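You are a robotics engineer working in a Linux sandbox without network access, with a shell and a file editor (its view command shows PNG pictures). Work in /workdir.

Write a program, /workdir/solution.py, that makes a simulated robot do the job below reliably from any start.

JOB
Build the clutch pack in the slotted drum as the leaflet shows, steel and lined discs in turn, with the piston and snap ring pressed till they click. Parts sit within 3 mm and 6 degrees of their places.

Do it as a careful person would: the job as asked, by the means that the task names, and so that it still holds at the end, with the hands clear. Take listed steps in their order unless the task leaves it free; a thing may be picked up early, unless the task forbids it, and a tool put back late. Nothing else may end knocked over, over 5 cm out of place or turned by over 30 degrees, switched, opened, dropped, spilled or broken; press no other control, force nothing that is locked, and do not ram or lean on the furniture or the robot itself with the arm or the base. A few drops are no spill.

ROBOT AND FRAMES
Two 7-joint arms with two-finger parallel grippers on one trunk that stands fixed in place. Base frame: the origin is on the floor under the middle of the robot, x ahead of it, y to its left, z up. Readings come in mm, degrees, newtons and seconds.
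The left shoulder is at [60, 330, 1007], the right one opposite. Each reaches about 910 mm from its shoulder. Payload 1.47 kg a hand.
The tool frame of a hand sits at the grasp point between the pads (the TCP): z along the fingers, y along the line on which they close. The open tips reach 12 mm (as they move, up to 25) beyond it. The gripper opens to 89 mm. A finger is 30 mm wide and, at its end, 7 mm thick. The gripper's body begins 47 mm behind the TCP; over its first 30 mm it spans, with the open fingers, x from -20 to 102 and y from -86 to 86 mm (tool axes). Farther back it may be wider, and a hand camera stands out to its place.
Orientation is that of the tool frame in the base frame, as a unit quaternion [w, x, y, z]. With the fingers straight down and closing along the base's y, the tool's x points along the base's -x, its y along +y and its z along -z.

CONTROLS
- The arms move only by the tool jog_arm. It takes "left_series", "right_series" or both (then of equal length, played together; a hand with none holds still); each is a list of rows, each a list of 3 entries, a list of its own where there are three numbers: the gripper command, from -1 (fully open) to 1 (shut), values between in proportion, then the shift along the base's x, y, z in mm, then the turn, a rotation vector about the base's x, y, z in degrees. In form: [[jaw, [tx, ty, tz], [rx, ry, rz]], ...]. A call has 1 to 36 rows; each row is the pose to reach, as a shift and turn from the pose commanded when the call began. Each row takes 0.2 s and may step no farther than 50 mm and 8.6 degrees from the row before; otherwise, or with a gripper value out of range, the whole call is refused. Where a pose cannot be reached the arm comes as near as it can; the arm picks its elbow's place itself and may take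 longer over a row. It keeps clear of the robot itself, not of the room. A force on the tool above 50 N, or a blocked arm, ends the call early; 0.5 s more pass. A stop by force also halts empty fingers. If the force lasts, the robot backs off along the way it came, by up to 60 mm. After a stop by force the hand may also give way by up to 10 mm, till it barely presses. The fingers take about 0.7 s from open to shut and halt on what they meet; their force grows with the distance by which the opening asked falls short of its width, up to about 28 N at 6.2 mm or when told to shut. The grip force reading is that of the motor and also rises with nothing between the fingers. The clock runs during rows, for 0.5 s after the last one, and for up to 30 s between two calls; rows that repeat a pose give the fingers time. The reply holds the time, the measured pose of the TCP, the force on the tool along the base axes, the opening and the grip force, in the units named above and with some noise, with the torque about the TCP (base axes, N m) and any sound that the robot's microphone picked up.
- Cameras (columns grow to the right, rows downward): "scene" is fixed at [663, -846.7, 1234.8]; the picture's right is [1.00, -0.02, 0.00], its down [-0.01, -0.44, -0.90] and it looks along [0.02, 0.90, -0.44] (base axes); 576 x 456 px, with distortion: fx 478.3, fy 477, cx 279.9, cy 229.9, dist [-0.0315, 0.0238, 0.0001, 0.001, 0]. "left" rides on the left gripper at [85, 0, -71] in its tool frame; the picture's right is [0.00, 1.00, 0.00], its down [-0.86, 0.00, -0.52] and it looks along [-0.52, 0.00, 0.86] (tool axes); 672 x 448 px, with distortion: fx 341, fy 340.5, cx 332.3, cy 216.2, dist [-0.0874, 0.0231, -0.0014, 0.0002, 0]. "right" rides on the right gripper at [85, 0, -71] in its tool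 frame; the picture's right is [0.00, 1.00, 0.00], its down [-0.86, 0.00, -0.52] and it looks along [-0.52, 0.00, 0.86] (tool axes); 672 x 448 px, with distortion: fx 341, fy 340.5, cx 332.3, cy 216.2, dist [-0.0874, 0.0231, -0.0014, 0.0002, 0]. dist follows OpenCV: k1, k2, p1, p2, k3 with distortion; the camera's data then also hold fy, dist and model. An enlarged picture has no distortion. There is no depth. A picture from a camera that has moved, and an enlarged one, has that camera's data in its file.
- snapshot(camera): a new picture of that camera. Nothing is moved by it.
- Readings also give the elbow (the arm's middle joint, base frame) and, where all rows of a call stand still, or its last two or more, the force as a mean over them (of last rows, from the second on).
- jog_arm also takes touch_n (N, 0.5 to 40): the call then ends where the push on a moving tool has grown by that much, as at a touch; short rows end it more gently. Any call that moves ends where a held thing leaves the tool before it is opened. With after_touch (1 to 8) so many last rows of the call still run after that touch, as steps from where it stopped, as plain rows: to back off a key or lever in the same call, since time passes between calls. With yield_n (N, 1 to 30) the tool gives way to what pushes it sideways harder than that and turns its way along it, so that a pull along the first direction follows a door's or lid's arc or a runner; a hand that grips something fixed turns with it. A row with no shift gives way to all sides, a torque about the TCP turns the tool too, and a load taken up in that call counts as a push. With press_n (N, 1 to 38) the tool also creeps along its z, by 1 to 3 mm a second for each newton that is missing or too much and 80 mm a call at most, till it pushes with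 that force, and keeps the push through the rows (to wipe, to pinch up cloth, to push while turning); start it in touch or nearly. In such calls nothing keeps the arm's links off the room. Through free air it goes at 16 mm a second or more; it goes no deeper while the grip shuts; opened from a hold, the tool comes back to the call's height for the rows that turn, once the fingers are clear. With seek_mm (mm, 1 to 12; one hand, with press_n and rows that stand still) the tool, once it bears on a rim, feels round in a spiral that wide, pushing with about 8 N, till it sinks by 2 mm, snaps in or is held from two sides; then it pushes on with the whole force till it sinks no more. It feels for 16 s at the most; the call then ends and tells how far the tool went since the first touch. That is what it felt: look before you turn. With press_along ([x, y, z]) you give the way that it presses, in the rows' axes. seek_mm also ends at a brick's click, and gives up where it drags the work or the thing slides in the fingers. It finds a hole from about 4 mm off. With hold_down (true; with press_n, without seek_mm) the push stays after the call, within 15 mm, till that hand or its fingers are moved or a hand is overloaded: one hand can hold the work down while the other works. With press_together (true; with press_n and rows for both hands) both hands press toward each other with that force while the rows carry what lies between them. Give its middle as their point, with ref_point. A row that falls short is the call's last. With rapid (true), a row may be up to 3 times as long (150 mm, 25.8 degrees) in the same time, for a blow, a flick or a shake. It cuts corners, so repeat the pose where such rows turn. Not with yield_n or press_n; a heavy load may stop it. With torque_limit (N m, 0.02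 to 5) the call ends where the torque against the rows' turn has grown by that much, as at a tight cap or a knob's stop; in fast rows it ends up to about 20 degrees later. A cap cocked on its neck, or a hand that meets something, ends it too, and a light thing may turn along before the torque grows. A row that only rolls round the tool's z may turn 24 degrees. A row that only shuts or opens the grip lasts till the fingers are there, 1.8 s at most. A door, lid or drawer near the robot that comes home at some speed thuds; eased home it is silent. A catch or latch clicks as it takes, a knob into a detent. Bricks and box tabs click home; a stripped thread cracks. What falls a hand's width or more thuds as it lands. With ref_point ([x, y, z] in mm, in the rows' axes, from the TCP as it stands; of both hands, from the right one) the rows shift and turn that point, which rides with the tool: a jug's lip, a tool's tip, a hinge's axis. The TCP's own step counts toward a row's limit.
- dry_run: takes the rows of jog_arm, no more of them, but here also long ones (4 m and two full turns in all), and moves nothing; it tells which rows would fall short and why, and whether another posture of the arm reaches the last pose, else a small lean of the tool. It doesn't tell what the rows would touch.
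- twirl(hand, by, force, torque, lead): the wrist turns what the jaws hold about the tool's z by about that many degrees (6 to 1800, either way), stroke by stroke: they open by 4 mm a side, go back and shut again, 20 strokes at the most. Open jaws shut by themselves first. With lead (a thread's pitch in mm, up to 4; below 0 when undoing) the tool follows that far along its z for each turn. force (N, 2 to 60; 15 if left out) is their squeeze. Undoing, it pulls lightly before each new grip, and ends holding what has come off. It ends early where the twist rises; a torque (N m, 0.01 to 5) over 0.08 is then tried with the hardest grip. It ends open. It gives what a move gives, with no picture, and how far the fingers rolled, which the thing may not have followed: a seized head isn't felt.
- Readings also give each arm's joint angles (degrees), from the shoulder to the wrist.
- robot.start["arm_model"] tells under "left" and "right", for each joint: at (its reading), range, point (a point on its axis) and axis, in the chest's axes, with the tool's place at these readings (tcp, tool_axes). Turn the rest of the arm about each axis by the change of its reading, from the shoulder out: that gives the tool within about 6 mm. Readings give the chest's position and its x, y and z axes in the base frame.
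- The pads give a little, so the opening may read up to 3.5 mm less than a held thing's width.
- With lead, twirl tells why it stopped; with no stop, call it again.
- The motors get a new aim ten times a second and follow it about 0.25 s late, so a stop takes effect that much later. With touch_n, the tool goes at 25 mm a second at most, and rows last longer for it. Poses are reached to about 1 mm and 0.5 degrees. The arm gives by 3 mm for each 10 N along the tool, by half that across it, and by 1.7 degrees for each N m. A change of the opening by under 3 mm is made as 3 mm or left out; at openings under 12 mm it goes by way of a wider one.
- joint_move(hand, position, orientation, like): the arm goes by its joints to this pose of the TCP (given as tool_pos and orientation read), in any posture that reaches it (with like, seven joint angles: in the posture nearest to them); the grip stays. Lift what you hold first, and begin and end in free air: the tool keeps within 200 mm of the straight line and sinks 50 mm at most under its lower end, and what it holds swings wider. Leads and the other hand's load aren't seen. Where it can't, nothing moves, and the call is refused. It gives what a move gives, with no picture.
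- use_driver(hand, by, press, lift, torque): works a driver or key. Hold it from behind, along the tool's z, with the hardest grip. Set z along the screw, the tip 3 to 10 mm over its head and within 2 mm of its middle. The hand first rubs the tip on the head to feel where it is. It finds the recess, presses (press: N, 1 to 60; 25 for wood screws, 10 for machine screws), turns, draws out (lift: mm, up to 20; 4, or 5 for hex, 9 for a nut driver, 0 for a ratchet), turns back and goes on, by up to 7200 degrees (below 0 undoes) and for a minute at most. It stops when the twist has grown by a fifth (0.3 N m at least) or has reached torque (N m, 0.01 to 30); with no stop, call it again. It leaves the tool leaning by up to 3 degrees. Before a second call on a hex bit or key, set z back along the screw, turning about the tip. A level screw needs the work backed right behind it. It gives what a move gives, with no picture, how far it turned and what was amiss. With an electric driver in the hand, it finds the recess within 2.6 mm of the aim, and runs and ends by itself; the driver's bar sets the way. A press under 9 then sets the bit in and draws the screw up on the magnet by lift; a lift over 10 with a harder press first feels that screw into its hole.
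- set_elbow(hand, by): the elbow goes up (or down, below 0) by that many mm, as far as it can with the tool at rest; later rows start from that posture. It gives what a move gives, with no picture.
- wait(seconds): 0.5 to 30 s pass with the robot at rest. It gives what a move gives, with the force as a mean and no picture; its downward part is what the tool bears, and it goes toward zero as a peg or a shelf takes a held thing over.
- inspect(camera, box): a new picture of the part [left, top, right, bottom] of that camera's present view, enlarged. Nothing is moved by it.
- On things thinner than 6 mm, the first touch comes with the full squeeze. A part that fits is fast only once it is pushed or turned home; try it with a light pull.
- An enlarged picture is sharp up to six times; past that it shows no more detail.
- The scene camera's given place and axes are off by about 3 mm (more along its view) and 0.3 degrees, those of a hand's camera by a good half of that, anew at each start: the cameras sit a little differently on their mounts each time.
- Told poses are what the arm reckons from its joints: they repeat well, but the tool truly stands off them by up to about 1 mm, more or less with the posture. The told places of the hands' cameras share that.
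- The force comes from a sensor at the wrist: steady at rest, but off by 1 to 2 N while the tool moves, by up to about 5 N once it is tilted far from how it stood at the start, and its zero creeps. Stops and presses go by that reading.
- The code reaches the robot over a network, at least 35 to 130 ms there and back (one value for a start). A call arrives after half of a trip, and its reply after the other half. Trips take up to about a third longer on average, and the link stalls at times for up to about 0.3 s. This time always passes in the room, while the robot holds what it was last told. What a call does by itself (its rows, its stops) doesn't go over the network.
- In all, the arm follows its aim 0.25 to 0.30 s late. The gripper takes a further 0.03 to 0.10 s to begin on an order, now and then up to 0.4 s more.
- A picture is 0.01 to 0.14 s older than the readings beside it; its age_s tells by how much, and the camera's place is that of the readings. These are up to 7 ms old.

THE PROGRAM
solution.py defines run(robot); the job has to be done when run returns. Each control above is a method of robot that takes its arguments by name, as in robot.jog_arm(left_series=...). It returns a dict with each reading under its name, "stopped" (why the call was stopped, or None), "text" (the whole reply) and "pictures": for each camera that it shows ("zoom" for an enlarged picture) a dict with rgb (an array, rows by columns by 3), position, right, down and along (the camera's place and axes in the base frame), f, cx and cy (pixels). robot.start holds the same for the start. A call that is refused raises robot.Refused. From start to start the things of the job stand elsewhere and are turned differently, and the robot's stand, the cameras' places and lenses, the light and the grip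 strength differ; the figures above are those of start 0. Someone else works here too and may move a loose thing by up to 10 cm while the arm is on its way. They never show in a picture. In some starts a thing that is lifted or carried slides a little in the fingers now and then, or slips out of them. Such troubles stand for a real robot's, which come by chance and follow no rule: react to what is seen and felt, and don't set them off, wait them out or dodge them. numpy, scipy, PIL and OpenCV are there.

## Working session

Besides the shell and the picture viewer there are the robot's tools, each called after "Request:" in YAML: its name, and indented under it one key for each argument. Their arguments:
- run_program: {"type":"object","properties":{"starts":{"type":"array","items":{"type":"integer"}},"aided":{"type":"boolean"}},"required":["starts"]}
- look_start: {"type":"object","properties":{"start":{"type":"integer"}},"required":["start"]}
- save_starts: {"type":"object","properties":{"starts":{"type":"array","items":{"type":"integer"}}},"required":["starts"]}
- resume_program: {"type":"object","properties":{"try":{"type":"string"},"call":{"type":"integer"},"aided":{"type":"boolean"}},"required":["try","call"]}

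Start 0 reads:
time: 0.0
left_tool_pos: [398.4, 235.2, 1069.5]
left_orientation: [0.001, -0.001, 1.0, 0.0]
left_force: [0.0, 0.0, 0.0]
left_moment: [0.0, 0.0, 0.0]
left_grip_width: 89.0
left_finger_force: 0.0
left_joint angles: [82.7, -42.5, -46.2, 122.2, -29.3, 90.1, -134.9]
left_elbow: [76.0, 504.9, 1247.0]
right_tool_pos: [382.2, -85.3, 1076.2]
right_orientation: [0.0, 0.0, 1.0, 0.0]
right_force: [0.0, 0.0, 0.0]
right_moment: [0.0, 0.0, 0.0]
right_grip_width: 89.0
right_finger_force: 0.1
right_joint angles: [46.0, -14.5, -7.6, 114.0, -1.9, 80.4, -141.0]
right_elbow: [48.8, -351.0, 1304.0]
chest position: [-0.0, 0.0, 1006.9]
chest axes: [[1.0, 0.0, 0.0], [0.0, 1.0, 0.0], [0.0, 0.0, 1.0]]
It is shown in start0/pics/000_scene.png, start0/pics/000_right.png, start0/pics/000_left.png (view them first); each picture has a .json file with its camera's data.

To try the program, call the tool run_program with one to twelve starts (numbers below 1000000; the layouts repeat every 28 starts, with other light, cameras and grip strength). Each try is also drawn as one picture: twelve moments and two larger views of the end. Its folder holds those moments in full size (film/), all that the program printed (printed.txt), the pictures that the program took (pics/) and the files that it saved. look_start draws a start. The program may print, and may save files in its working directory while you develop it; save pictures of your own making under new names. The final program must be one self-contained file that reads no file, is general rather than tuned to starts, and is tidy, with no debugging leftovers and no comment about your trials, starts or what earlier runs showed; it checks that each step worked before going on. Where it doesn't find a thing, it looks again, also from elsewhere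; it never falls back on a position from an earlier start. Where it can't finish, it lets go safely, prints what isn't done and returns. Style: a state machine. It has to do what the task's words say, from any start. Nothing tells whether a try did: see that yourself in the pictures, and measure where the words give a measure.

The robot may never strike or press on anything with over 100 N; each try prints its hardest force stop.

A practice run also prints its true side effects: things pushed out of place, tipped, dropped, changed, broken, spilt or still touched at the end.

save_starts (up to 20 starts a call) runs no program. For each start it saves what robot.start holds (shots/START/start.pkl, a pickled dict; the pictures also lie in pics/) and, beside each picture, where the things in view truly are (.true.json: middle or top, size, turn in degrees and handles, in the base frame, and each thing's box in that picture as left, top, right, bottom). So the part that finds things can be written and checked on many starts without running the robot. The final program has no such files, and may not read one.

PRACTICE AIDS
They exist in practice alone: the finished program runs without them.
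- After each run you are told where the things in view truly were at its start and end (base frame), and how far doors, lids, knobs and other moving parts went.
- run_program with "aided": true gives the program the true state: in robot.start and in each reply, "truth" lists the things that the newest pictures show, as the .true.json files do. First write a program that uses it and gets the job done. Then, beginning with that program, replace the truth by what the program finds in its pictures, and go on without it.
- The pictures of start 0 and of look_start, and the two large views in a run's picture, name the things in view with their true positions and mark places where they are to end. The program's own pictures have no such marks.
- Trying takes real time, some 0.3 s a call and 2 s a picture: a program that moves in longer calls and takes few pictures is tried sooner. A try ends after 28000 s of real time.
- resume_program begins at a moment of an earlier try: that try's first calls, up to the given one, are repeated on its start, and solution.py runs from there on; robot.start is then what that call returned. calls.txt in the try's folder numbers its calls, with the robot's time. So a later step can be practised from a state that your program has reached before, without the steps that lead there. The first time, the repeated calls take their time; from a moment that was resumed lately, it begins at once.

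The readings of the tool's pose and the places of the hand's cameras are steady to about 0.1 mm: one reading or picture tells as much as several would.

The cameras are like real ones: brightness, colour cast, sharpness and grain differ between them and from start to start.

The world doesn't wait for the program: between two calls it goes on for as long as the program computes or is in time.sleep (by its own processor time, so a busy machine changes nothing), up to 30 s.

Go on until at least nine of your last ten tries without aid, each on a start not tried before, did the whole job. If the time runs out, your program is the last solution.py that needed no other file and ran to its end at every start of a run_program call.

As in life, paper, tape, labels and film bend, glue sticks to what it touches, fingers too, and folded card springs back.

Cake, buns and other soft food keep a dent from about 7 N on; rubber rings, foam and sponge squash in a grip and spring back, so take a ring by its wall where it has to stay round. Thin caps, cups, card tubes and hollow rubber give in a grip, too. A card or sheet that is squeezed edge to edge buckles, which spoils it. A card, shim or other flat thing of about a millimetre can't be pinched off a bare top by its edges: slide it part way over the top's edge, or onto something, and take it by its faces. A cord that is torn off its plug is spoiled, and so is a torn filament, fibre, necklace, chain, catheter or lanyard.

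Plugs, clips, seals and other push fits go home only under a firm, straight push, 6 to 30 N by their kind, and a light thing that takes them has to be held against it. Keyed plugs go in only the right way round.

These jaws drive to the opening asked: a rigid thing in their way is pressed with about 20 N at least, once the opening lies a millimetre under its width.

```bash
cd /workdir; ls -laR . | head -50; cat start0/pics/*.json; nproc; python3 -V
```

```text
.:
total 16
drwxr-xr-x  4 agent agent 4096 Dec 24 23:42 .
drwxr-xr-x 22 root  root  4096 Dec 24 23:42 ..
drwxr-xr-x  2 agent agent 4096 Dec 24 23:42 pics
drwxr-xr-x  3 agent agent 4096 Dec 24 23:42 start0

./pics:
total 8
drwxr-xr-x 2 agent agent 4096 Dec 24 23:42 .
drwxr-xr-x 4 agent agent 4096 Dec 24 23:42 ..

./start0:
total 12
drwxr-xr-x 3 agent agent 4096 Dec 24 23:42 .
drwxr-xr-x 4 agent agent 4096 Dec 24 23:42 ..
drwxr-xr-x 2 agent agent 4096 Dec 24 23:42 pics

./start0/pics:
total 1256
drwxr-xr-x 2 agent agent   4096 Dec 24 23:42 .
drwxr-xr-x 3 agent agent   4096 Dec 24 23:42 ..
-rw-r--r-- 1 agent agent    271 Jan  1  1970 000_left.json
-rw-r--r-- 1 agent agent 425630 Jan  1  1970 000_left.png
-rw-r--r-- 1 agent agent    272 Jan  1  1970 000_right.json
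-rw-r--r-- 1 agent agent 405218 Jan  1  1970 000_right.png
-rw-r--r-- 1 agent agent    272 Jan  1  1970 000_scene.json
-rw-r--r-- 1 agent agent 432956 Jan  1  1970 000_scene.png
{"position": [312.3, 235.8, 1140.2], "right": [-0.0006, 1.0, -0.0003], "down": [0.8556, 0.0007, 0.5176], "along": [0.5176, -0.0, -0.8556], "f": 341.0, "cx": 332.3, "cy": 216.2, "fy": 340.5, "dist": [-0.0874, 0.0231, -0.0014, 0.0002, 0], "model": "radial", "age_s": 0.029}{"position": [297.9, -84.7, 1146.4], "right": [0.001, 1.0, -0.0001], "down": [0.8567, -0.0007, 0.5158], "along": [0.5158, -0.0006, -0.8567], "f": 341.0, "cx": 332.3, "cy": 216.2, "fy": 340.5, "dist": [-0.0874, 0.0231, -0.0014, 0.0002, 0], "model": "radial", "age_s": 0.02}{"position": [663.0, -846.7, 1234.8], "right": [0.9997, -0.0225, 0.0], "down": [-0.01, -0.4425, -0.8967], "along": [0.0202, 0.8965, -0.4427], "f": 478.3, "cx": 279.9, "cy": 229.9, "fy": 477.0, "dist": [-0.0315, 0.0238, 0.0001, 0.001, 0], "model": "radial", "age_s": 0.045}2
Python 3.13.15
```

View /workdir/start0/pics/000_scene.png

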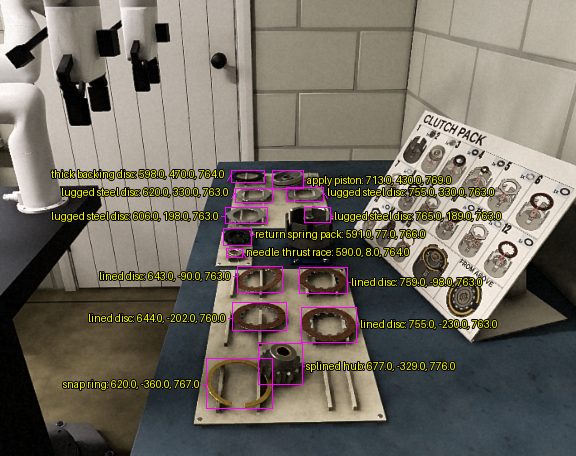

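View /workdir/start0/pics/000_right.png

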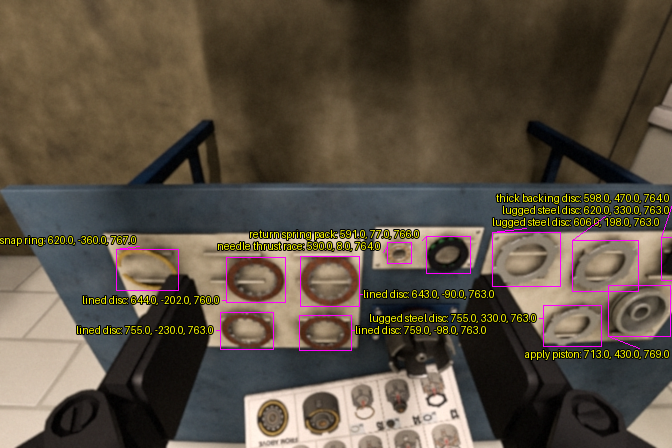

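View /workdir/start0/pics/000_left.png

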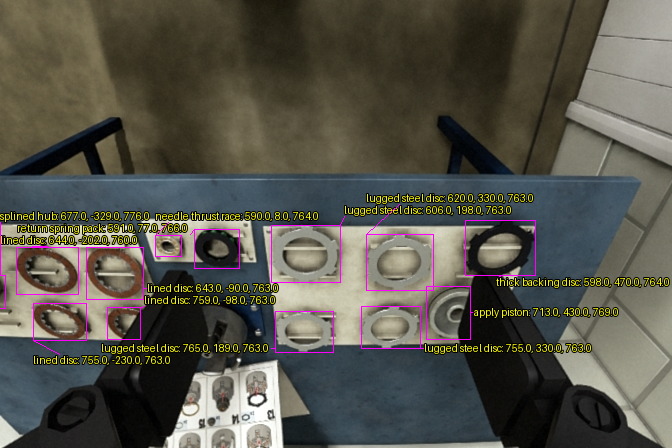

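Request:
save_starts:
  starts: [0,1,2,3,4,5,6,7,8,9,10,11,12,13]

```text
shots/0: start.pkl, pics/000_scene.true.json, pics/000_right.true.json, pics/000_left.true.json
shots/1: start.pkl, pics/000_scene.true.json, pics/000_right.true.json, pics/000_left.true.json
shots/2: start.pkl, pics/000_scene.true.json, pics/000_right.true.json, pics/000_left.true.json
shots/3: start.pkl, pics/000_scene.true.json, pics/000_right.true.json, pics/000_left.true.json
shots/4: start.pkl, pics/000_scene.true.json, pics/000_right.true.json, pics/000_left.true.json
shots/5: start.pkl, pics/000_scene.true.json, pics/000_right.true.json, pics/000_left.true.json
shots/6: start.pkl, pics/000_scene.true.json, pics/000_right.true.json, pics/000_left.true.json
shots/7: start.pkl, pics/000_scene.true.json, pics/000_right.true.json, pics/000_left.true.json
shots/8: start.pkl, pics/000_scene.true.json, pics/000_right.true.json, pics/000_left.true.json
shots/9: start.pkl, pics/000_scene.true.json, pics/000_right.true.json, pics/000_left.true.json
shots/10: start.pkl, pics/000_scene.true.json, pics/000_right.true.json, pics/000_left.true.json
shots/11: start.pkl, pics/000_scene.true.json, pics/000_right.true.json, pics/000_left.true.json
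shots/12: start.pkl, pics/000_scene.true.json, pics/000_right.true.json, pics/000_left.true.json
shots/13: start.pkl, pics/000_scene.true.json, pics/000_right.true.json, pics/000_left.true.json
```

```bash
cd /workdir; cat > solution.py <<'EOF'
import numpy as np
from PIL import Image
def run(robot):
    print(robot.start.keys())
    print(robot.start['text'])
    print(robot.start.get('truth'))
    print(robot.start['arm_model'])
    for i,b in enumerate([[360,105,576,345],[400,105,496,200],[470,130,576,230],[360,180,470,280],[440,200,560,300],[410,240,510,335],[270,190,350,270],[220,160,340,230],[215,215,275,270],[195,330,320,420],[220,255,360,350]]):
        r=robot.inspect(camera='scene',box=b)
        z=r['pictures']['zoom']
        print({k:v for k,v in z.items() if k!='rgb'}, z['rgb'].shape)
    print(r['text'])
EOF
```

```text
(no output)
```

Request:
run_program:
  starts: [0]
  aided: true

```text
start 0: the program ran to its end; ended at 2 s after 11 calls; force stops 0; side effects: none; picture: runs/002_start0/film.png
truly, at the start (base frame, mm): return spring pack middle [591.0, 77.0, 766.0], turned -91.0 degrees; needle thrust race middle [590.0, 8.0, 764.0], turned -90.0 degrees; lugged steel disc middle [606.0, 198.0, 763.0], turned -65.0 degrees; lined disc middle [643.0, -90.0, 763.0], turned -87.0 degrees; lugged steel disc middle [765.0, 189.0, 763.0], turned -65.0 degrees; lined disc middle [759.0, -98.0, 763.0], turned -100.0 degrees; lugged steel disc middle [620.0, 330.0, 763.0], turned -54.0 degrees; lined disc middle [644.0, -202.0, 760.0], turned -85.0 degrees; lugged steel disc middle [755.0, 330.0, 763.0], turned -62.0 degrees; lined disc middle [755.0, -230.0, 763.0], turned -92.0 degrees; thick backing disc middle [598.0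, 470.0, 764.0], turned -57.0 degrees; splined hub middle [677.0, -329.0, 776.0], turned 40.0 degrees; apply piston middle [713.0, 430.0, 769.0], turned -125.0 degrees; snap ring middle [620.0, -360.0, 767.0], turned -89.0 degrees
truly, at the end (base frame, mm): return spring pack middle [591.0, 77.0, 766.0], turned -91.0 degrees; needle thrust race middle [590.0, 8.0, 764.0], turned -90.0 degrees; lugged steel disc middle [606.0, 198.0, 763.0], turned -65.0 degrees; lined disc middle [643.0, -90.0, 763.0], turned -87.0 degrees; lugged steel disc middle [765.0, 189.0, 763.0], turned -65.0 degrees; lined disc middle [759.0, -98.0, 763.0], turned -100.0 degrees; lugged steel disc middle [620.0, 330.0, 763.0], turned -54.0 degrees; lined disc middle [644.0, -202.0, 760.0], turned -85.0 degrees; lugged steel disc middle [755.0, 330.0, 763.0], turned -62.0 degrees; lined disc middle [755.0, -230.0, 763.0], turned -92.0 degrees; thick backing disc middle [598.0, 470.0, 764.0], turned -57.0 degrees; splined hub middle [677.0, -329.0, 776.0], turned 40.0 degrees; apply piston middle [713.0, 430.0, 769.0], turned -125.0 degrees; snap ring middle [620.0, -360.0, 767.0], turned -89.0 degrees
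]), 'right': array([ 0.9997, -0.0225,  0.    ]), 'down': array([-0.01  , -0.4425, -0.8967]), 'along': array([ 0.0202,  0.8965, -0.4427]), 'f': 2265.0, 'cx': -511.1, 'cy': 596.5, 'age_s': 0.105} (454, 576, 3)
{'position': array([ 663. , -846.7, 1234.8]), 'right': array([ 0.9997, -0.0225,  0.    ]), 'down': array([-0.01  , -0.4425, -0.8967]), 'along': array([ 0.0202,  0.8965, -0.4427]), 'f': 2151.0, 'cx': -773.8, 'cy': 453.9, 'age_s': 0.102} (454, 576, 3)
{'position': array([ 663. , -846.7, 1234.8]), 'right': array([ 0.9997, -0.0225,  0.    ]), 'down': array([-0.01  , -0.4425, -0.8967]), 'along': array([ 0.0202,  0.8965, -0.4427]), 'f': 2158.2, 'cx': -323.1, 'cy': 226.7, 'age_s': 0.052} (454, 576, 3)
{'position': array([ 663. , -846.7, 1234.8]), 'right': array([ 0.9997, -0.0225,  0.    ]), 'down': array([-0.01  , -0.4425, -0.8967]), 'along': array([ 0.0202,  0.8965, -0.4427]), 'f': 2152.9, 'cx': -707.8, 'cy': 135.7, 'age_s': 0.105} (454, 576, 3)
{'position': array([ 663. , -846.7, 1234.8]), 'right': array([ 0.9997, -0.0225,  0.    ]), 'down': array([-0.01  , -0.4425, -0.8967]), 'along': array([ 0.0202,  0.8965, -0.4427]), 'f': 2267.0, 'cx': -569.1, 'cy': -48.3, 'age_s': 0.102} (454, 576, 3)
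{'position': array([ 663. , -846.7, 1234.8]), 'right': array([ 0.9997, -0.0225,  0.    ]), 'down': array([-0.01  , -0.4425, -0.8967]), 'along': array([ 0.0202,  0.8965, -0.4427]), 'f': 2707.3, 'cx': 117.6, 'cy': 226.4, 'age_s': 0.109} (454, 576, 3)
{'position': array([ 663. , -846.7, 1234.8]), 'right': array([ 0.9997, -0.0225,  0.    ]), 'down': array([-0.01  , -0.4425, -0.8967]), 'along': array([ 0.0202,  0.8965, -0.4427]), 'f': 2293.4, 'cx': 287.7, 'cy': 395.2, 'age_s': 0.106} (454, 576, 3)
{'position': array([ 663. , -846.7, 1234.8]), 'right': array([ 0.9997, -0.0225,  0.    ]), 'down': array([-0.01  , -0.4425, -0.8967]), 'along': array([ 0.0202,  0.8965, -0.4427]), 'f': 3938.2, 'cx': 575.5, 'cy': 122.8, 'age_s': 0.102} (454, 576, 3)
{'position': array([ 663. , -846.7, 1234.8]), 'right': array([ 0.9997, -0.0225,  0.    ]), 'down': array([-0.01  , -0.4425, -0.8967]), 'along': array([ 0.0202,  0.8965, -0.4427]), 'f': 2193.0, 'cx': 391.7, 'cy': -442.7, 'age_s': 0.089} (454, 576, 3)
{'position': array([ 663. , -846.7, 1234.8]), 'right': array([ 0.9997, -0.0225,  0.    ]), 'down': array([-0.01  , -0.4425, -0.8967]), 'along': array([ 0.0202,  0.8965, -0.4427]), 'f': 1963.6, 'cx': 246.6, 'cy': -72.3, 'age_s': 0.096} (454, 576, 3)
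4.11 times; it has an f, cx and cy of its own
```

```bash
cd /workdir; ls -R runs/002_start0; head -c 9000 runs/002_start0/printed.txt; echo; cat shots/0/pics/000_left.true.json
```

```text
runs/002_start0:
calls.txt
film
film.png
pics
printed.txt
solution.py

runs/002_start0/film:
00_0s.png
01_0s.png
02_0s.png
03_0s.png
04_0s.png
05_0s.png
06_2s.png
07_2s.png
08_2s.png
09_2s.png
10_2s.png
11_2s.png

runs/002_start0/pics:
000_left.json
000_left.png
000_right.json
000_right.png
000_scene.json
000_scene.png
001_zoom.json
001_zoom.png
002_zoom.json
002_zoom.png
003_zoom.json
003_zoom.png
004_zoom.json
004_zoom.png
005_zoom.json
005_zoom.png
006_zoom.json
006_zoom.png
007_zoom.json
007_zoom.png
008_zoom.json
008_zoom.png
009_zoom.json
009_zoom.png
010_zoom.json
010_zoom.png
011_zoom.json
011_zoom.png
dict_keys(['stopped', 'text', 'time', 'left_tool_pos', 'left_orientation', 'left_force', 'left_moment', 'left_grip_width', 'left_finger_force', 'left_joint angles', 'left_elbow', 'right_tool_pos', 'right_orientation', 'right_force', 'right_moment', 'right_grip_width', 'right_finger_force', 'right_joint angles', 'right_elbow', 'chest position', 'chest axes', 'truth', 'pictures', 'arm_model'])
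time: 0.0
left_tool_pos: [398.4, 235.2, 1069.5]
left_orientation: [0.001, -0.001, 1.0, 0.0]
left_force: [0.0, 0.0, 0.0]
left_moment: [0.0, 0.0, 0.0]
left_grip_width: 89.0
left_finger_force: 0.0
left_joint angles: [82.7, -42.5, -46.2, 122.2, -29.3, 90.1, -134.9]
left_elbow: [76.0, 504.9, 1247.0]
right_tool_pos: [382.2, -85.3, 1076.2]
right_orientation: [0.0, 0.0, 1.0, 0.0]
right_force: [0.0, 0.0, 0.0]
right_moment: [0.0, 0.0, 0.0]
right_grip_width: 89.0
right_finger_force: 0.1
right_joint angles: [46.0, -14.5, -7.6, 114.0, -1.9, 80.4, -141.0]
right_elbow: [48.8, -351.0, 1304.0]
chest position: [-0.0, 0.0, 1006.9]
chest axes: [[1.0, 0.0, 0.0], [0.0, 1.0, 0.0], [0.0, 0.0, 1.0]]
[{'name': 'return spring pack', 'centre': [591.0, 77.0, 766.0], 'size': [59.0, 59.0, 9.0], 'yaw': -91.0, 'tilt': 0, 'foot_top_z': [762.0, 771.0]}, {'name': 'needle thrust race', 'centre': [590.0, 8.0, 764.0], 'size': [34.0, 34.0, 4.0], 'yaw': -90.0, 'tilt': 0, 'foot_top_z': [762.0, 766.0]}, {'name': 'lugged steel disc', 'centre': [606.0, 198.0, 763.0], 'size': [98.0, 92.0, 2.0], 'yaw': -65.0, 'tilt': 0, 'foot_top_z': [762.0, 764.0]}, {'name': 'lined disc', 'centre': [643.0, -90.0, 763.0], 'size': [87.0, 87.0, 2.0], 'yaw': -87.0, 'tilt': 10, 'foot_top_z': [754.0, 773.0]}, {'name': 'lugged steel disc', 'centre': [765.0, 189.0, 763.0], 'size': [98.0, 92.0, 2.0], 'yaw': -65.0, 'tilt': 0, 'foot_top_z': [762.0, 764.0]}, {'name': 'lined disc', 'centre': [759.0, -98.0, 763.0], 'size': [87.0, 87.0, 2.0], 'yaw': -100.0, 'tilt': 0, 'foot_top_z': [762.0, 764.0]}, {'name': 'lugged steel disc', 'centre': [620.0, 330.0, 763.0], 'size': [98.0, 92.0, 2.0], 'yaw': -54.0, 'tilt': 0, 'foot_top_z': [762.0, 764.0]}, {'name': 'lined disc', 'centre': [644.0, -202.0, 760.0], 'size': [87.0, 87.0, 2.0], 'yaw': -85.0, 'tilt': 6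, 'foot_top_z': [754.0, 766.0]}, {'name': 'lugged steel disc', 'centre': [755.0, 330.0, 763.0], 'size': [98.0, 92.0, 2.0], 'yaw': -62.0, 'tilt': 0, 'foot_top_z': [762.0, 764.0]}, {'name': 'lined disc', 'centre': [755.0, -230.0, 763.0], 'size': [87.0, 87.0, 2.0], 'yaw': -92.0, 'tilt': 0, 'foot_top_z': [762.0, 764.0]}, {'name': 'thick backing disc', 'centre': [598.0, 470.0, 764.0], 'size': [98.0, 92.0, 4.0], 'yaw': -57.0, 'tilt': 0, 'foot_top_z': [762.0, 766.0]}, {'name': 'splined hub', 'centre': [677.0, -329.0, 776.0], 'size': [59.0, 59.0, 33.0], 'yaw': 40.0, 'tilt': 11, 'foot_top_z': [752.0, 799.0]}, {'name': 'apply piston', 'centre': [713.0, 430.0, 769.0], 'size': [89.0, 89.0, 18.0], 'yaw': -125.0, 'tilt': 8, 'foot_top_z': [751.0, 787.0]}, {'name': 'snap ring', 'centre': [620.0, -360.0, 767.0], 'size': [88.0, 89.0, 2.0], 'yaw': -89.0, 'tilt': 9, 'foot_top_z': [760.0, 775.0]}]
{'left': {'at': [82.68, -42.53, -46.18, 122.24, -29.25, 90.08, -134.87], 'range': [[-175.0, 175.0], [-116.0, 118.0], [-175.0, 175.0], [-3.0, 181.0], [-175.0, 175.0], [-95.0, 178.0], [-175.0, 175.0]], 'point': [[60.0, 330.0, 0.0], [60.0, 330.0, 0.0], [34.7, 526.4, 215.9], [75.7, 504.7, 240.5], [344.3, 289.1, 309.1], [344.3, 289.1, 309.1], [398.1, 235.3, 212.2]], 'axis': [[0.0, 0.0, -1.0], [0.9918, 0.1275, 0.0], [0.0862, -0.6704, -0.7369], [0.6189, 0.6157, -0.4877], [-0.7063, 0.7079, -0.0027], [0.7079, 0.7063, 0.0011], [-0.0016, 0.0001, 1.0]], 'slides': [False, False, False, False, False, False, False], 'tcp': [398.4, 235.2, 62.4], 'tool_axes': [[-1.0, -0.0011, -0.0016], [-0.0011, 1.0, -0.0001], [0.0016, -0.0001, -1.0]]}, 'right': {'at': [45.99, -14.51, -7.58, 114.0, -1.93, 80.4, -140.99], 'range': [[-175.0, 175.0], [-116.0, 118.0], [-175.0, 175.0], [-3.0, 181.0], [-175.0, 175.0], [-95.0, 178.0], [-175.0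, 175.0]], 'point': [[60.0, -330.0, 0.0], [60.0, -330.0, 0.0], [9.0, -382.8, 283.6], [49.0, -351.4, 296.7], [323.2, -132.9, 315.9], [323.2, -132.9, 315.9], [382.3, -85.1, 218.9]], 'axis': [[0.0, 0.0, 1.0], [-0.7192, 0.6948, 0.0], [-0.1741, -0.1803, 0.9681], [-0.6242, 0.7806, 0.0331], [0.7666, 0.6201, -0.1668], [-0.6289, 0.7775, -0.0001], [0.0, -0.0001, -1.0]], 'slides': [False, False, False, False, False, False, False], 'tcp': [382.3, -85.1, 69.1], 'tool_axes': [[-1.0, 0.0008, 0.0], [0.0008, 1.0, -0.0001], [0.0, -0.0001, -1.0]]}}
{'position': array([ 663. , -846.7, 1234.8]), 'right': array([ 0.9997, -0.0225,  0.    ]), 'down': array([-0.01  , -0.4425, -0.8967]), 'along': array([ 0.0202,  0.8965, -0.4427]), 'f': 895.9, 'cx': 13.7, 'cy': 236.5, 'age_s': 0.079} (454, 576, 3)
{'position': array([ 663. , -846.7, 1234.8]), 'right': array([ 0.9997, -0.0225,  0.    ]), 'down': array([-0.01  , -0.4425, -0.8967]), 'along': array([ 0.0202,  0.8965, -0.4427]), 'f': 2265.0, 'cx': -511.1, 'cy': 596.5, 'age_s': 0.105} (454, 576, 3)
{'position': array([ 663. , -846.7, 1234.8]), 'right': array([ 0.9997, -0.0225,  0.    ]), 'down': array([-0.01  , -0.4425, -0.8967]), 'along': array([ 0.0202,  0.8965, -0.4427]), 'f': 2151.0, 'cx': -773.8, 'cy': 453.9, 'age_s': 0.102} (454, 576, 3)
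{'position': array([ 663. , -846.7, 1234.8]), 'right': array([ 0.9997, -0.0225,  0.    ]), 'down': array([-0.01  , -0.4425, -0.8967]), 'along': array([ 0.0202,  0.8965, -0.4427]), 'f': 2158.2, 'cx': -323.1, 'cy': 226.7, 'age_s': 0.052} (454, 576, 3)
{'position': array([ 663. , -846.7, 1234.8]), 'right': array([ 0.9997, -0.0225,  0.    ]), 'down': array([-0.01  , -0.4425, -0.8967]), 'along': array([ 0.0202,  0.8965, -0.4427]), 'f': 2152.9, 'cx': -707.8, 'cy': 135.7, 'age_s': 0.105} (454, 576, 3)
{'position': array([ 663. , -846.7, 1234.8]), 'right': array([ 0.9997, -0.0225,  0.    ]), 'down': array([-0.01  , -0.4425, -0.8967]), 'along': array([ 0.0202,  0.8965, -0.4427]), 'f': 2267.0, 'cx': -569.1, 'cy': -48.3, 'age_s': 0.102} (454, 576, 3)
{'position': array([ 663. , -846.7, 1234.8]), 'right': array([ 0.9997, -0.0225,  0.    ]), 'down': array([-0.01  , -0.4425, -0.8967]), 'along': array([ 0.0202,  0.8965, -0.4427]), 'f': 2707.3, 'cx': 117.6, 'cy': 226.4, 'age_s': 0.109} (454, 576, 3)
{'position': array([ 663. , -846.7, 1234.8]), 'right': array([ 0.9997, -0.0225,  0.    ]), 'down': array([-0.01  , -0.4425, -0.8967]), 'along': array([ 0.0202,  0.8965, -0.4427]), 'f': 2293.4, 'cx': 287.7, 'cy': 395.2, 'age_s': 0.106} (454, 576, 3)
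{'position': array([ 663. , -846.7, 1234.8]), 'right': array([ 0.9997, -0.0225,  0.    ]), 'down': array([-0.01  , -0.4425, -0.8967]), 'along': array([ 0.0202,  0.8965, -0.4427]), 'f': 3938.2, 'cx': 575.5, 'cy': 122.8, 'age_s': 0.102} (454, 576, 3)
{'position': array([ 663. , -846.7, 1234.8]), 'right': array([ 0.9997, -0.0225,  0.    ]), 'down': array([-0.01  , -0.4425, -0.8967]), 'along': array([ 0.0202,  0.8965, -0.4427]), 'f': 2193.0, 'cx': 391.7, 'cy': -442.7, 'age_s': 0.089} (454, 576, 3)
{'position': array([ 663. , -846.7, 1234.8]), 'right': array([ 0.9997, -0.0225,  0.    ]), 'down': array([-0.01  , -0.4425, -0.8967]), 'along': array([ 0.0202,  0.8965, -0.4427]), 'f': 1963.6, 'cx': 246.6, 'cy': -72.3, 'age_s': 0.096} (454, 576, 3)
4.11 times; it has an f, cx and cy of its own

{"time_s": 0.0, "things": [{"name": "return spring pack", "centre": [591.0, 77.0, 766.0], "size": [59.0, 59.0, 9.0], "yaw": -91.0, "tilt": 0, "foot_top_z": [762.0, 771.0], "box": [194, 229, 239, 268]}, {"name": "needle thrust race", "centre": [590.0, 8.0, 764.0], "size": [34.0, 34.0, 4.0], "yaw": -90.0, "tilt": 0, "foot_top_z": [762.0, 766.0], "box": [155, 235, 181, 256]}, {"name": "lugged steel disc", "centre": [606.0, 198.0, 763.0], "size": [98.0, 92.0, 2.0], "yaw": -65.0, "tilt": 0, "foot_top_z": [762.0, 764.0], "box": [271, 225, 340, 282]}, {"name": "lined disc", "centre": [643.0, -90.0, 763.0], "size": [87.0, 87.0, 2.0], "yaw": -87.0, "tilt": 10, "foot_top_z": [754.0, 773.0], "box": [86, 247, 143, 299]}, {"name": "lugged steel disc", "centre": [765.0, 189.0, 763.0], "size": [98.0, 92.0, 2.0], "yaw": -65.0, "tilt": 0, "foot_top_z": [762.0, 764.0], "box": [275, 311, 333, 352]}, {"name": "lined disc", "centre": [759.0, -98.0, 763.0], "size": [87.0, 87.0, 2.0], "yaw": -100.0, "tilt": 0, "foot_top_z":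 [762.0, 764.0], "box": [107, 307, 140, 339]}, {"name": "lugged steel disc", "centre": [620.0, 330.0, 763.0], "size": [98.0, 92.0, 2.0], "yaw": -54.0, "tilt": 0, "foot_top_z": [762.0, 764.0], "box": [366, 234, 433, 290]}, {"name": "lined disc", "centre": [644.0, -202.0, 760.0], "size": [87.0, 87.0, 2.0], "yaw": -85.0, "tilt": 6, "foot_top_z": [754.0, 766.0], "box": [16, 247, 78, 294]}, {"name": "lugged steel disc", "centre": [755.0, 330.0, 763.0], "size": [98.0, 92.0, 2.0], "yaw": -62.0, "tilt": 0, "foot_top_z": [762.0, 764.0], "box": [361, 306, 420, 348]}, {"name": "lined disc", "centre": [755.0, -230.0, 763.0], "size": [87.0, 87.0, 2.0], "yaw": -92.0, "tilt": 0, "foot_top_z": [762.0, 764.0], "box": [33, 303, 86, 340]}, {"name": "thick backing disc", "centre": [598.0, 470.0, 764.0], "size": [98.0, 92.0, 4.0], "yaw": -57.0, "tilt": 0, "foot_top_z": [762.0, 766.0], "box": [465, 220, 535, 275]}, {"name": "splined hub", "centre": [677.0, -329.0, 776.0], "size": [59.0, 59.0, 33.0], "yaw": 40.0, "tilt": 11, "foot_top_z": [752.0, 799.0], "box": [-22, 275, 5, 308]}, {"name": "apply piston", "centre": [713.0, 430.0, 769.0], "size": [89.0, 89.0, 18.0], "yaw": -125.0, "tilt": 8, "foot_top_z": [751.0, 787.0], "box": [426, 286, 470, 339]}, {"name": "snap ring", "centre": [620.0, -360.0, 767.0], "size": [88.0, 89.0, 2.0], "yaw": -89.0, "tilt": 9, "foot_top_z": [760.0, 775.0]}]}
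```

View /workdir/runs/002_start0/pics/001_zoom.png

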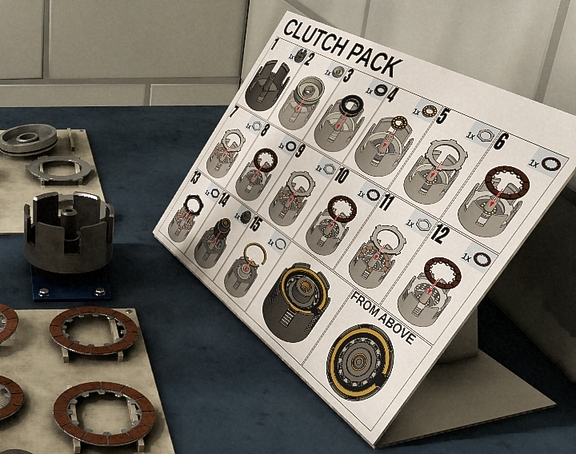

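```bash
cd /workdir; mkdir -p tmp; cat > mont.py <<'EOF'
import sys
from PIL import Image
def mont(files, cols, out, scale=1.0):
    ims=[Image.open(f).convert('RGB') if isinstance(f,str) else Image.fromarray(f) for f in files]
    w=max(i.width for i in ims); h=max(i.height for i in ims)
    rows=(len(ims)+cols-1)//cols
    M=Image.new('RGB',(w*cols,h*rows))
    for k,i in enumerate(ims): M.paste(i,((k%cols)*w,(k//cols)*h))
    if scale!=1: M=M.resize((int(M.width*scale),int(M.height*scale)),Image.LANCZOS)
    M.save(out)
if __name__=='__main__':
    mont(sys.argv[4:],int(sys.argv[2]),sys.argv[1],float(sys.argv[3]))
EOF
P=runs/002_start0/pics
python3 mont.py tmp/a.png 2 1.3 $P/002_zoom.png $P/003_zoom.png $P/004_zoom.png $P/005_zoom.png
python3 mont.py tmp/b.png 3 1 $P/006_zoom.png $P/007_zoom.png $P/008_zoom.png $P/009_zoom.png $P/010_zoom.png $P/011_zoom.png
```

```text
(no output)
```

View /workdir/tmp/a.png

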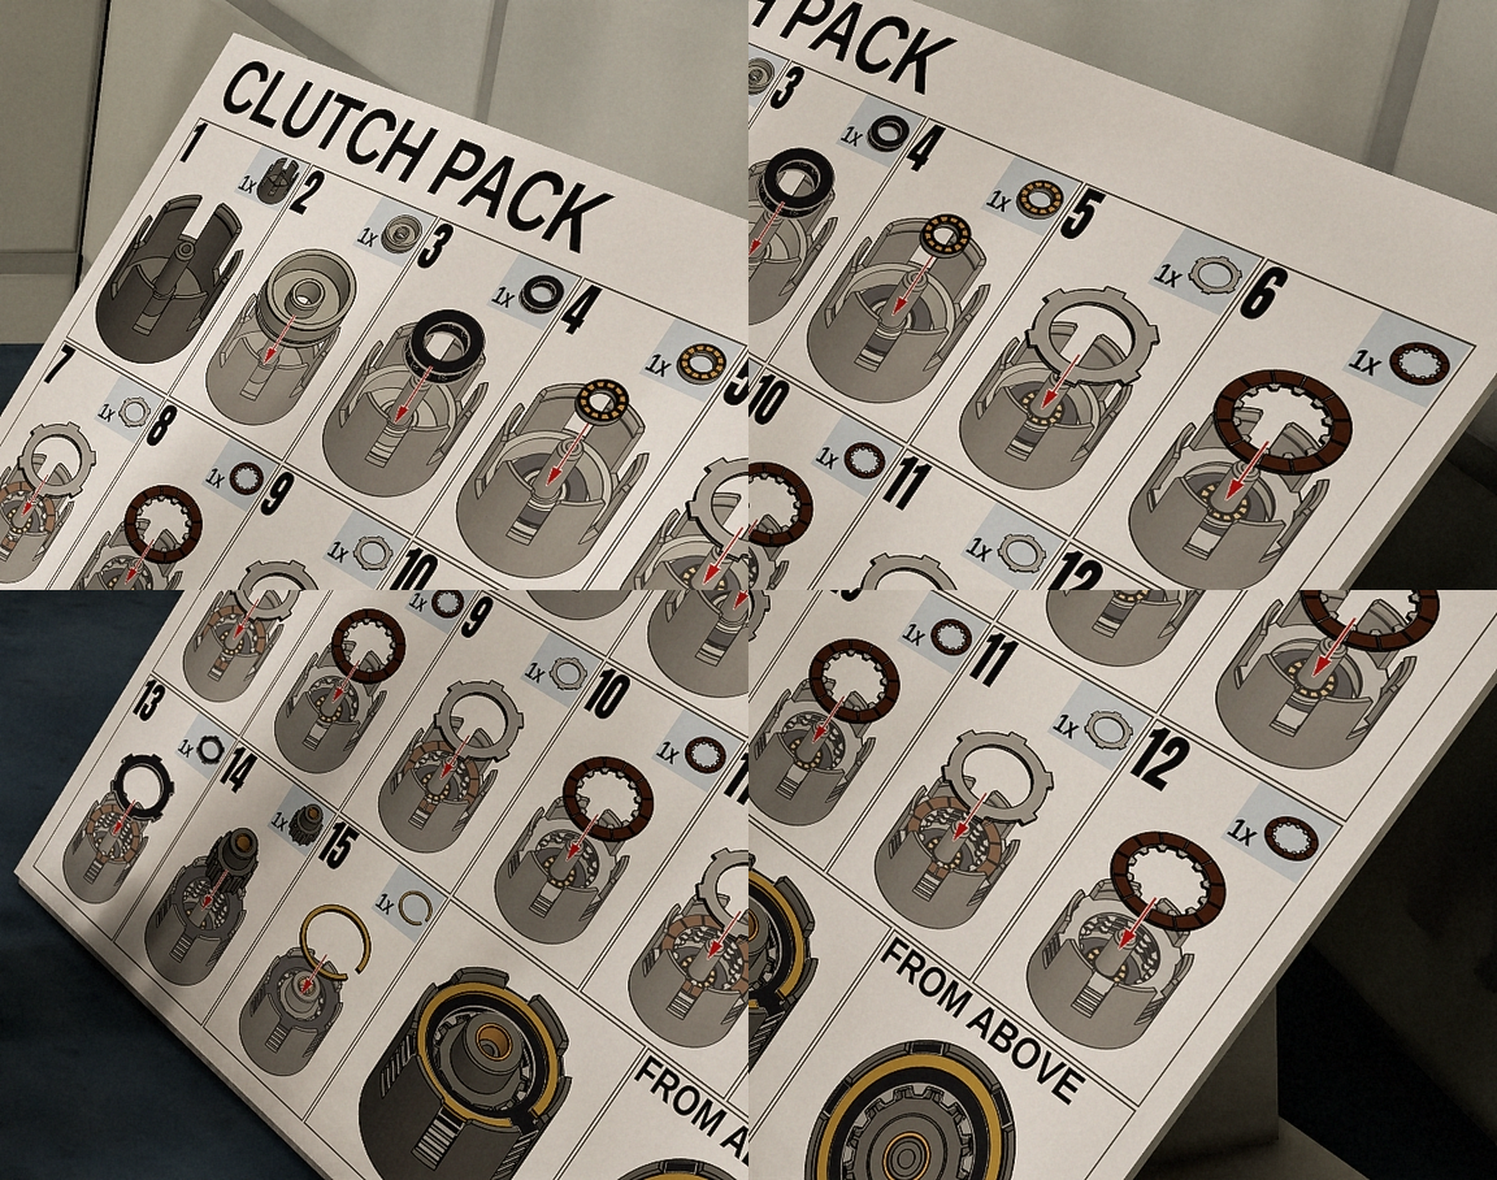

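View /workdir/tmp/b.png

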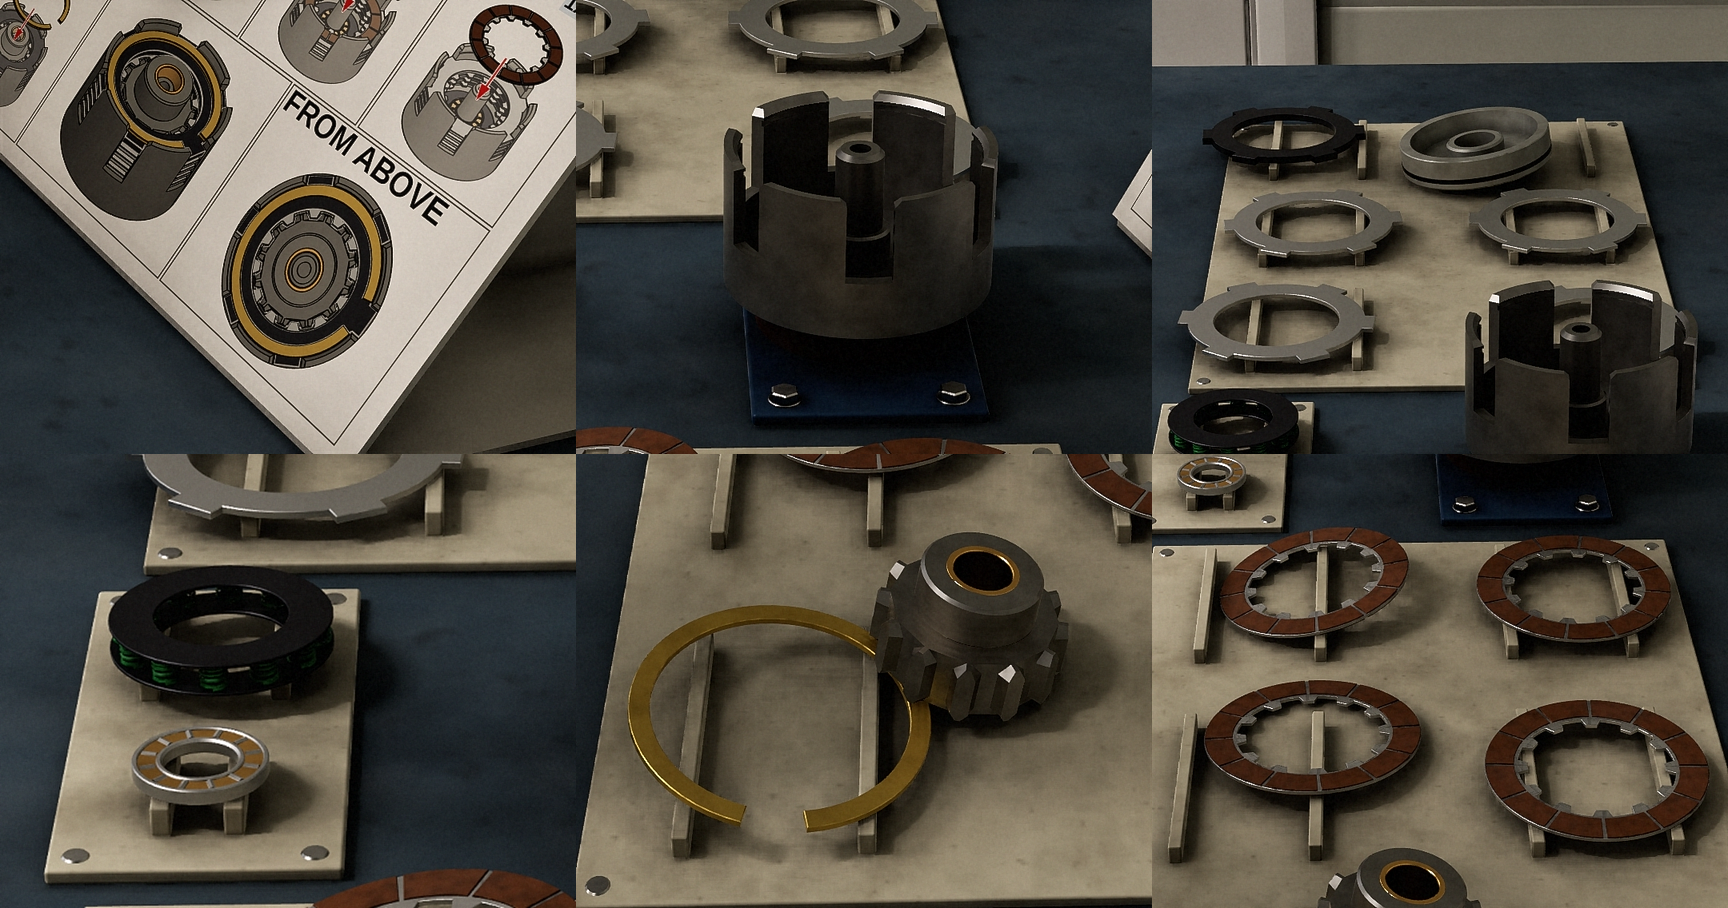

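```bash
cd /workdir; ls shots/1/pics; python3 mont.py tmp/a.png 3 1 $(for i in 1 2 3 4 5 6 7 8 9; do echo shots/$i/pics/000_scene.png; done)
python3 - <<'EOF'
import json,pickle
for s in range(14):
    d={}
    for c in ['scene','left','right']:
        for t in json.load(open(f'shots/{s}/pics/000_{c}.true.json'))['things']:
            d[(t['name'],tuple(t['centre']))]=t
    st=pickle.load(open(f'shots/{s}/start.pkl','rb'))
    print(s, st['left_tool_pos'], st['right_tool_pos'], st['chest position'], st['pictures']['scene']['position'], st['pictures']['scene']['f'],st['pictures']['left']['f'])
    for k in sorted(d):
        t=d[k]; print('   ',t['name'][:12].ljust(12),t['centre'],t['size'],t['yaw'],t['tilt'],t['foot_top_z']) if s<4 else None
EOF
```

```text
000_left.json
000_left.png
000_left.true.json
000_right.json
000_right.png
000_right.true.json
000_scene.json
000_scene.png
000_scene.true.json
0 [398.4, 235.2, 1069.5] [382.2, -85.3, 1076.2] [-0.0, 0.0, 1006.9] [ 663.  -846.7 1234.8] 478.3 341.0
    apply piston [713.0, 430.0, 769.0] [89.0, 89.0, 18.0] -125.0 8 [751.0, 787.0]
    lined disc   [643.0, -90.0, 763.0] [87.0, 87.0, 2.0] -87.0 10 [754.0, 773.0]
    lined disc   [644.0, -202.0, 760.0] [87.0, 87.0, 2.0] -85.0 6 [754.0, 766.0]
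    lined disc   [755.0, -230.0, 763.0] [87.0, 87.0, 2.0] -92.0 0 [762.0, 764.0]
    lined disc   [759.0, -98.0, 763.0] [87.0, 87.0, 2.0] -100.0 0 [762.0, 764.0]
    lugged steel [606.0, 198.0, 763.0] [98.0, 92.0, 2.0] -65.0 0 [762.0, 764.0]
    lugged steel [620.0, 330.0, 763.0] [98.0, 92.0, 2.0] -54.0 0 [762.0, 764.0]
    lugged steel [755.0, 330.0, 763.0] [98.0, 92.0, 2.0] -62.0 0 [762.0, 764.0]
    lugged steel [765.0, 189.0, 763.0] [98.0, 92.0, 2.0] -65.0 0 [762.0, 764.0]
    needle thrus [590.0, 8.0, 764.0] [34.0, 34.0, 4.0] -90.0 0 [762.0, 766.0]
    return sprin [591.0, 77.0, 766.0] [59.0, 59.0, 9.0] -91.0 0 [762.0, 771.0]
    snap ring    [620.0, -360.0, 767.0] [88.0, 89.0, 2.0] -89.0 9 [760.0, 775.0]
    splined hub  [677.0, -329.0, 776.0] [59.0, 59.0, 33.0] 40.0 11 [752.0, 799.0]
    thick backin [598.0, 470.0, 764.0] [98.0, 92.0, 4.0] -57.0 0 [762.0, 766.0]
1 [389.5, 250.3, 1074.2] [449.1, -112.1, 1022.1] [-0.0, 0.0, 1007.0] [  86.9 -723.4 1161.1] 503.8 341.0
    apply piston [576.0, 328.0, 770.0] [89.0, 89.0, 18.0] 151.0 14 [746.0, 793.0]
    lined disc   [619.0, -204.0, 763.0] [87.0, 87.0, 2.0] -88.0 0 [762.0, 764.0]
    lined disc   [627.0, -90.0, 763.0] [87.0, 87.0, 2.0] -91.0 0 [762.0, 764.0]
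    lined disc   [753.0, -240.0, 763.0] [87.0, 87.0, 2.0] -96.0 0 [762.0, 764.0]
    lined disc   [753.0, -119.0, 763.0] [87.0, 87.0, 2.0] -93.0 0 [762.0, 764.0]
    lugged steel [619.0, 330.0, 770.0] [98.0, 92.0, 2.0] -55.0 14 [753.0, 788.0]
    lugged steel [620.0, 200.0, 763.0] [98.0, 92.0, 2.0] -57.0 0 [762.0, 764.0]
    lugged steel [755.0, 330.0, 763.0] [98.0, 92.0, 2.0] -62.0 0 [762.0, 764.0]
    lugged steel [765.0, 186.0, 763.0] [98.0, 92.0, 2.0] -62.0 0 [762.0, 764.0]
    needle thrus [590.0, 8.0, 764.0] [34.0, 34.0, 4.0] -90.0 0 [762.0, 766.0]
    return sprin [590.0, 88.0, 766.0] [59.0, 59.0, 9.0] -90.0 0 [762.0, 771.0]
    slotted drum [745.0, 50.0, 791.0] [100.0, 100.0, 72.0] -90.0 0 [755.0, 827.0]
    snap ring    [617.0, -322.0, 760.0] [88.0, 89.0, 2.0] -91.0 7 [753.0, 767.0]
    splined hub  [750.0, -393.0, 778.0] [59.0, 59.0, 33.0] 28.0 0 [762.0, 795.0]
    thick backin [602.0, 477.0, 762.0] [98.0, 92.0, 4.0] -58.0 7 [753.0, 771.0]
2 [444.1, 674.8, 995.5] [418.8, -196.4, 1029.8] [0.0, 0.1, 1007.0] [ 332.6 -932.5 1108.2] 518.9 341.0
    apply piston [733.0, 304.0, 772.0] [89.0, 89.0, 18.0] -41.0 2 [761.0, 783.0]
    lined disc   [617.0, -204.0, 763.0] [87.0, 87.0, 2.0] -87.0 0 [762.0, 764.0]
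    lined disc   [619.0, -339.0, 763.0] [87.0, 87.0, 2.0] -87.0 0 [762.0, 764.0]
    lined disc   [756.0, -329.0, 763.0] [87.0, 87.0, 2.0] -92.0 0 [762.0, 764.0]
    lined disc   [759.0, -211.0, 763.0] [87.0, 87.0, 2.0] -96.0 0 [762.0, 764.0]
    lugged steel [620.0, 100.0, 763.0] [98.0, 92.0, 2.0] -57.0 0 [762.0, 764.0]
    lugged steel [620.0, 230.0, 763.0] [98.0, 92.0, 2.0] -54.0 0 [762.0, 764.0]
    lugged steel [755.0, 230.0, 763.0] [98.0, 92.0, 2.0] -62.0 0 [762.0, 764.0]
    lugged steel [769.0, 87.0, 763.0] [98.0, 92.0, 2.0] -64.0 0 [762.0, 764.0]
    needle thrus [590.0, -92.0, 764.0] [34.0, 34.0, 4.0] -90.0 0 [762.0, 766.0]
    return sprin [585.0, -20.0, 766.0] [59.0, 59.0, 9.0] -93.0 0 [762.0, 771.0]
    slotted drum [745.0, -50.0, 791.0] [100.0, 100.0, 72.0] -90.0 0 [755.0, 827.0]
    snap ring    [620.0, -460.0, 763.0] [88.0, 89.0, 2.0] -90.0 0 [762.0, 764.0]
    splined hub  [646.0, -438.0, 781.0] [59.0, 59.0, 33.0] 179.0 0 [764.0, 797.0]
    thick backin [619.0, 374.0, 764.0] [98.0, 92.0, 4.0] -73.0 0 [762.0, 766.0]
3 [455.5, 251.2, 1026.2] [439.1, -143.9, 1045.6] [0.0, 0.0, 1006.9] [  239.1 -1241.2  1313.4] 596.9 341.0
    apply piston [708.0, 385.0, 769.0] [89.0, 89.0, 18.0] 135.0 7 [752.0, 786.0]
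    lined disc   [620.0, -330.0, 763.0] [87.0, 87.0, 2.0] -84.0 0 [762.0, 764.0]
    lined disc   [620.0, -192.0, 763.0] [87.0, 87.0, 2.0] -89.0 0 [762.0, 764.0]
    lined disc   [751.0, -218.0, 763.0] [87.0, 87.0, 2.0] -95.0 0 [762.0, 764.0]
    lined disc   [755.0, -330.0, 763.0] [87.0, 87.0, 2.0] -92.0 0 [762.0, 764.0]
    lugged steel [620.0, 100.0, 763.0] [98.0, 92.0, 2.0] -57.0 0 [762.0, 764.0]
    lugged steel [620.0, 230.0, 763.0] [98.0, 92.0, 2.0] -54.0 0 [762.0, 764.0]
    lugged steel [755.0, 230.0, 763.0] [98.0, 92.0, 2.0] -62.0 0 [762.0, 764.0]
    lugged steel [756.0, 86.0, 763.0] [98.0, 92.0, 2.0] -64.0 0 [762.0, 764.0]
    needle thrus [590.0, -92.0, 764.0] [34.0, 34.0, 4.0] -90.0 0 [762.0, 766.0]
    return sprin [583.0, -12.0, 766.0] [59.0, 59.0, 9.0] -91.0 0 [762.0, 771.0]
    slotted drum [745.0, -50.0, 791.0] [100.0, 100.0, 72.0] -90.0 0 [755.0, 827.0]
    snap ring    [617.0, -444.0, 763.0] [88.0, 89.0, 2.0] -89.0 10 [751.0, 775.0]
    splined hub  [691.0, -425.0, 770.0] [59.0, 59.0, 33.0] -113.0 0 [754.0, 787.0]
    thick backin [619.0, 359.0, 764.0] [98.0, 92.0, 4.0] -60.0 0 [762.0, 766.0]
4 [371.4, 125.9, 1092.3] [430.8, -170.0, 1061.1] [0.0, -0.0, 1007.0] [  96.4  679.7 1326.3] 546.9 341.0
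5 [465.7, 179.1, 1030.6] [442.9, -133.1, 1036.1] [0.1, 0.0, 1007.1] [ 249.   862.6 1173. ] 519.1 341.0
6 [444.5, 128.5, 1043.9] [360.6, -153.2, 1108.8] [0.0, -0.1, 1007.1] [ 151.7 -843.4 1180.3] 517.0 341.0
7 [357.3, 160.2, 1124.5] [426.6, -261.9, 1087.2] [0.0, -0.1, 1007.0] [  98.2 -778.  1239. ] 521.5 341.0
8 [442.0, 138.3, 1025.6] [377.6, -267.0, 1117.5] [0.0, 0.1, 1007.0] [ 139.4  671.5 1168.8] 558.2 341.0
9 [361.9, 149.9, 1097.9] [441.9, -239.8, 1073.1] [0.0, -0.1, 1007.0] [ 199.6 -882.5 1090.6] 551.9 341.0
10 [417.4, 200.2, 1089.7] [348.4, -606.8, 1024.5] [0.1, -0.1, 1006.9] [ 246.4  793.6 1351.5] 532.7 341.0
11 [421.3, 191.5, 1038.8] [338.1, -617.7, 1112.7] [-0.1, -0.1, 1007.1] [  267.7 -1089.4  1115.9] 596.9 341.0
12 [414.0, 206.6, 1032.5] [420.0, -195.7, 1072.1] [-0.1, 0.1, 1007.0] [  29.7 -756.7 1098.7] 531.0 341.0
13 [422.5, 189.4, 1063.2] [433.0, -163.4, 1056.0] [-0.0, 0.1, 1007.1] [ 169.7 -862.7 1348.6] 524.9 341.0
```

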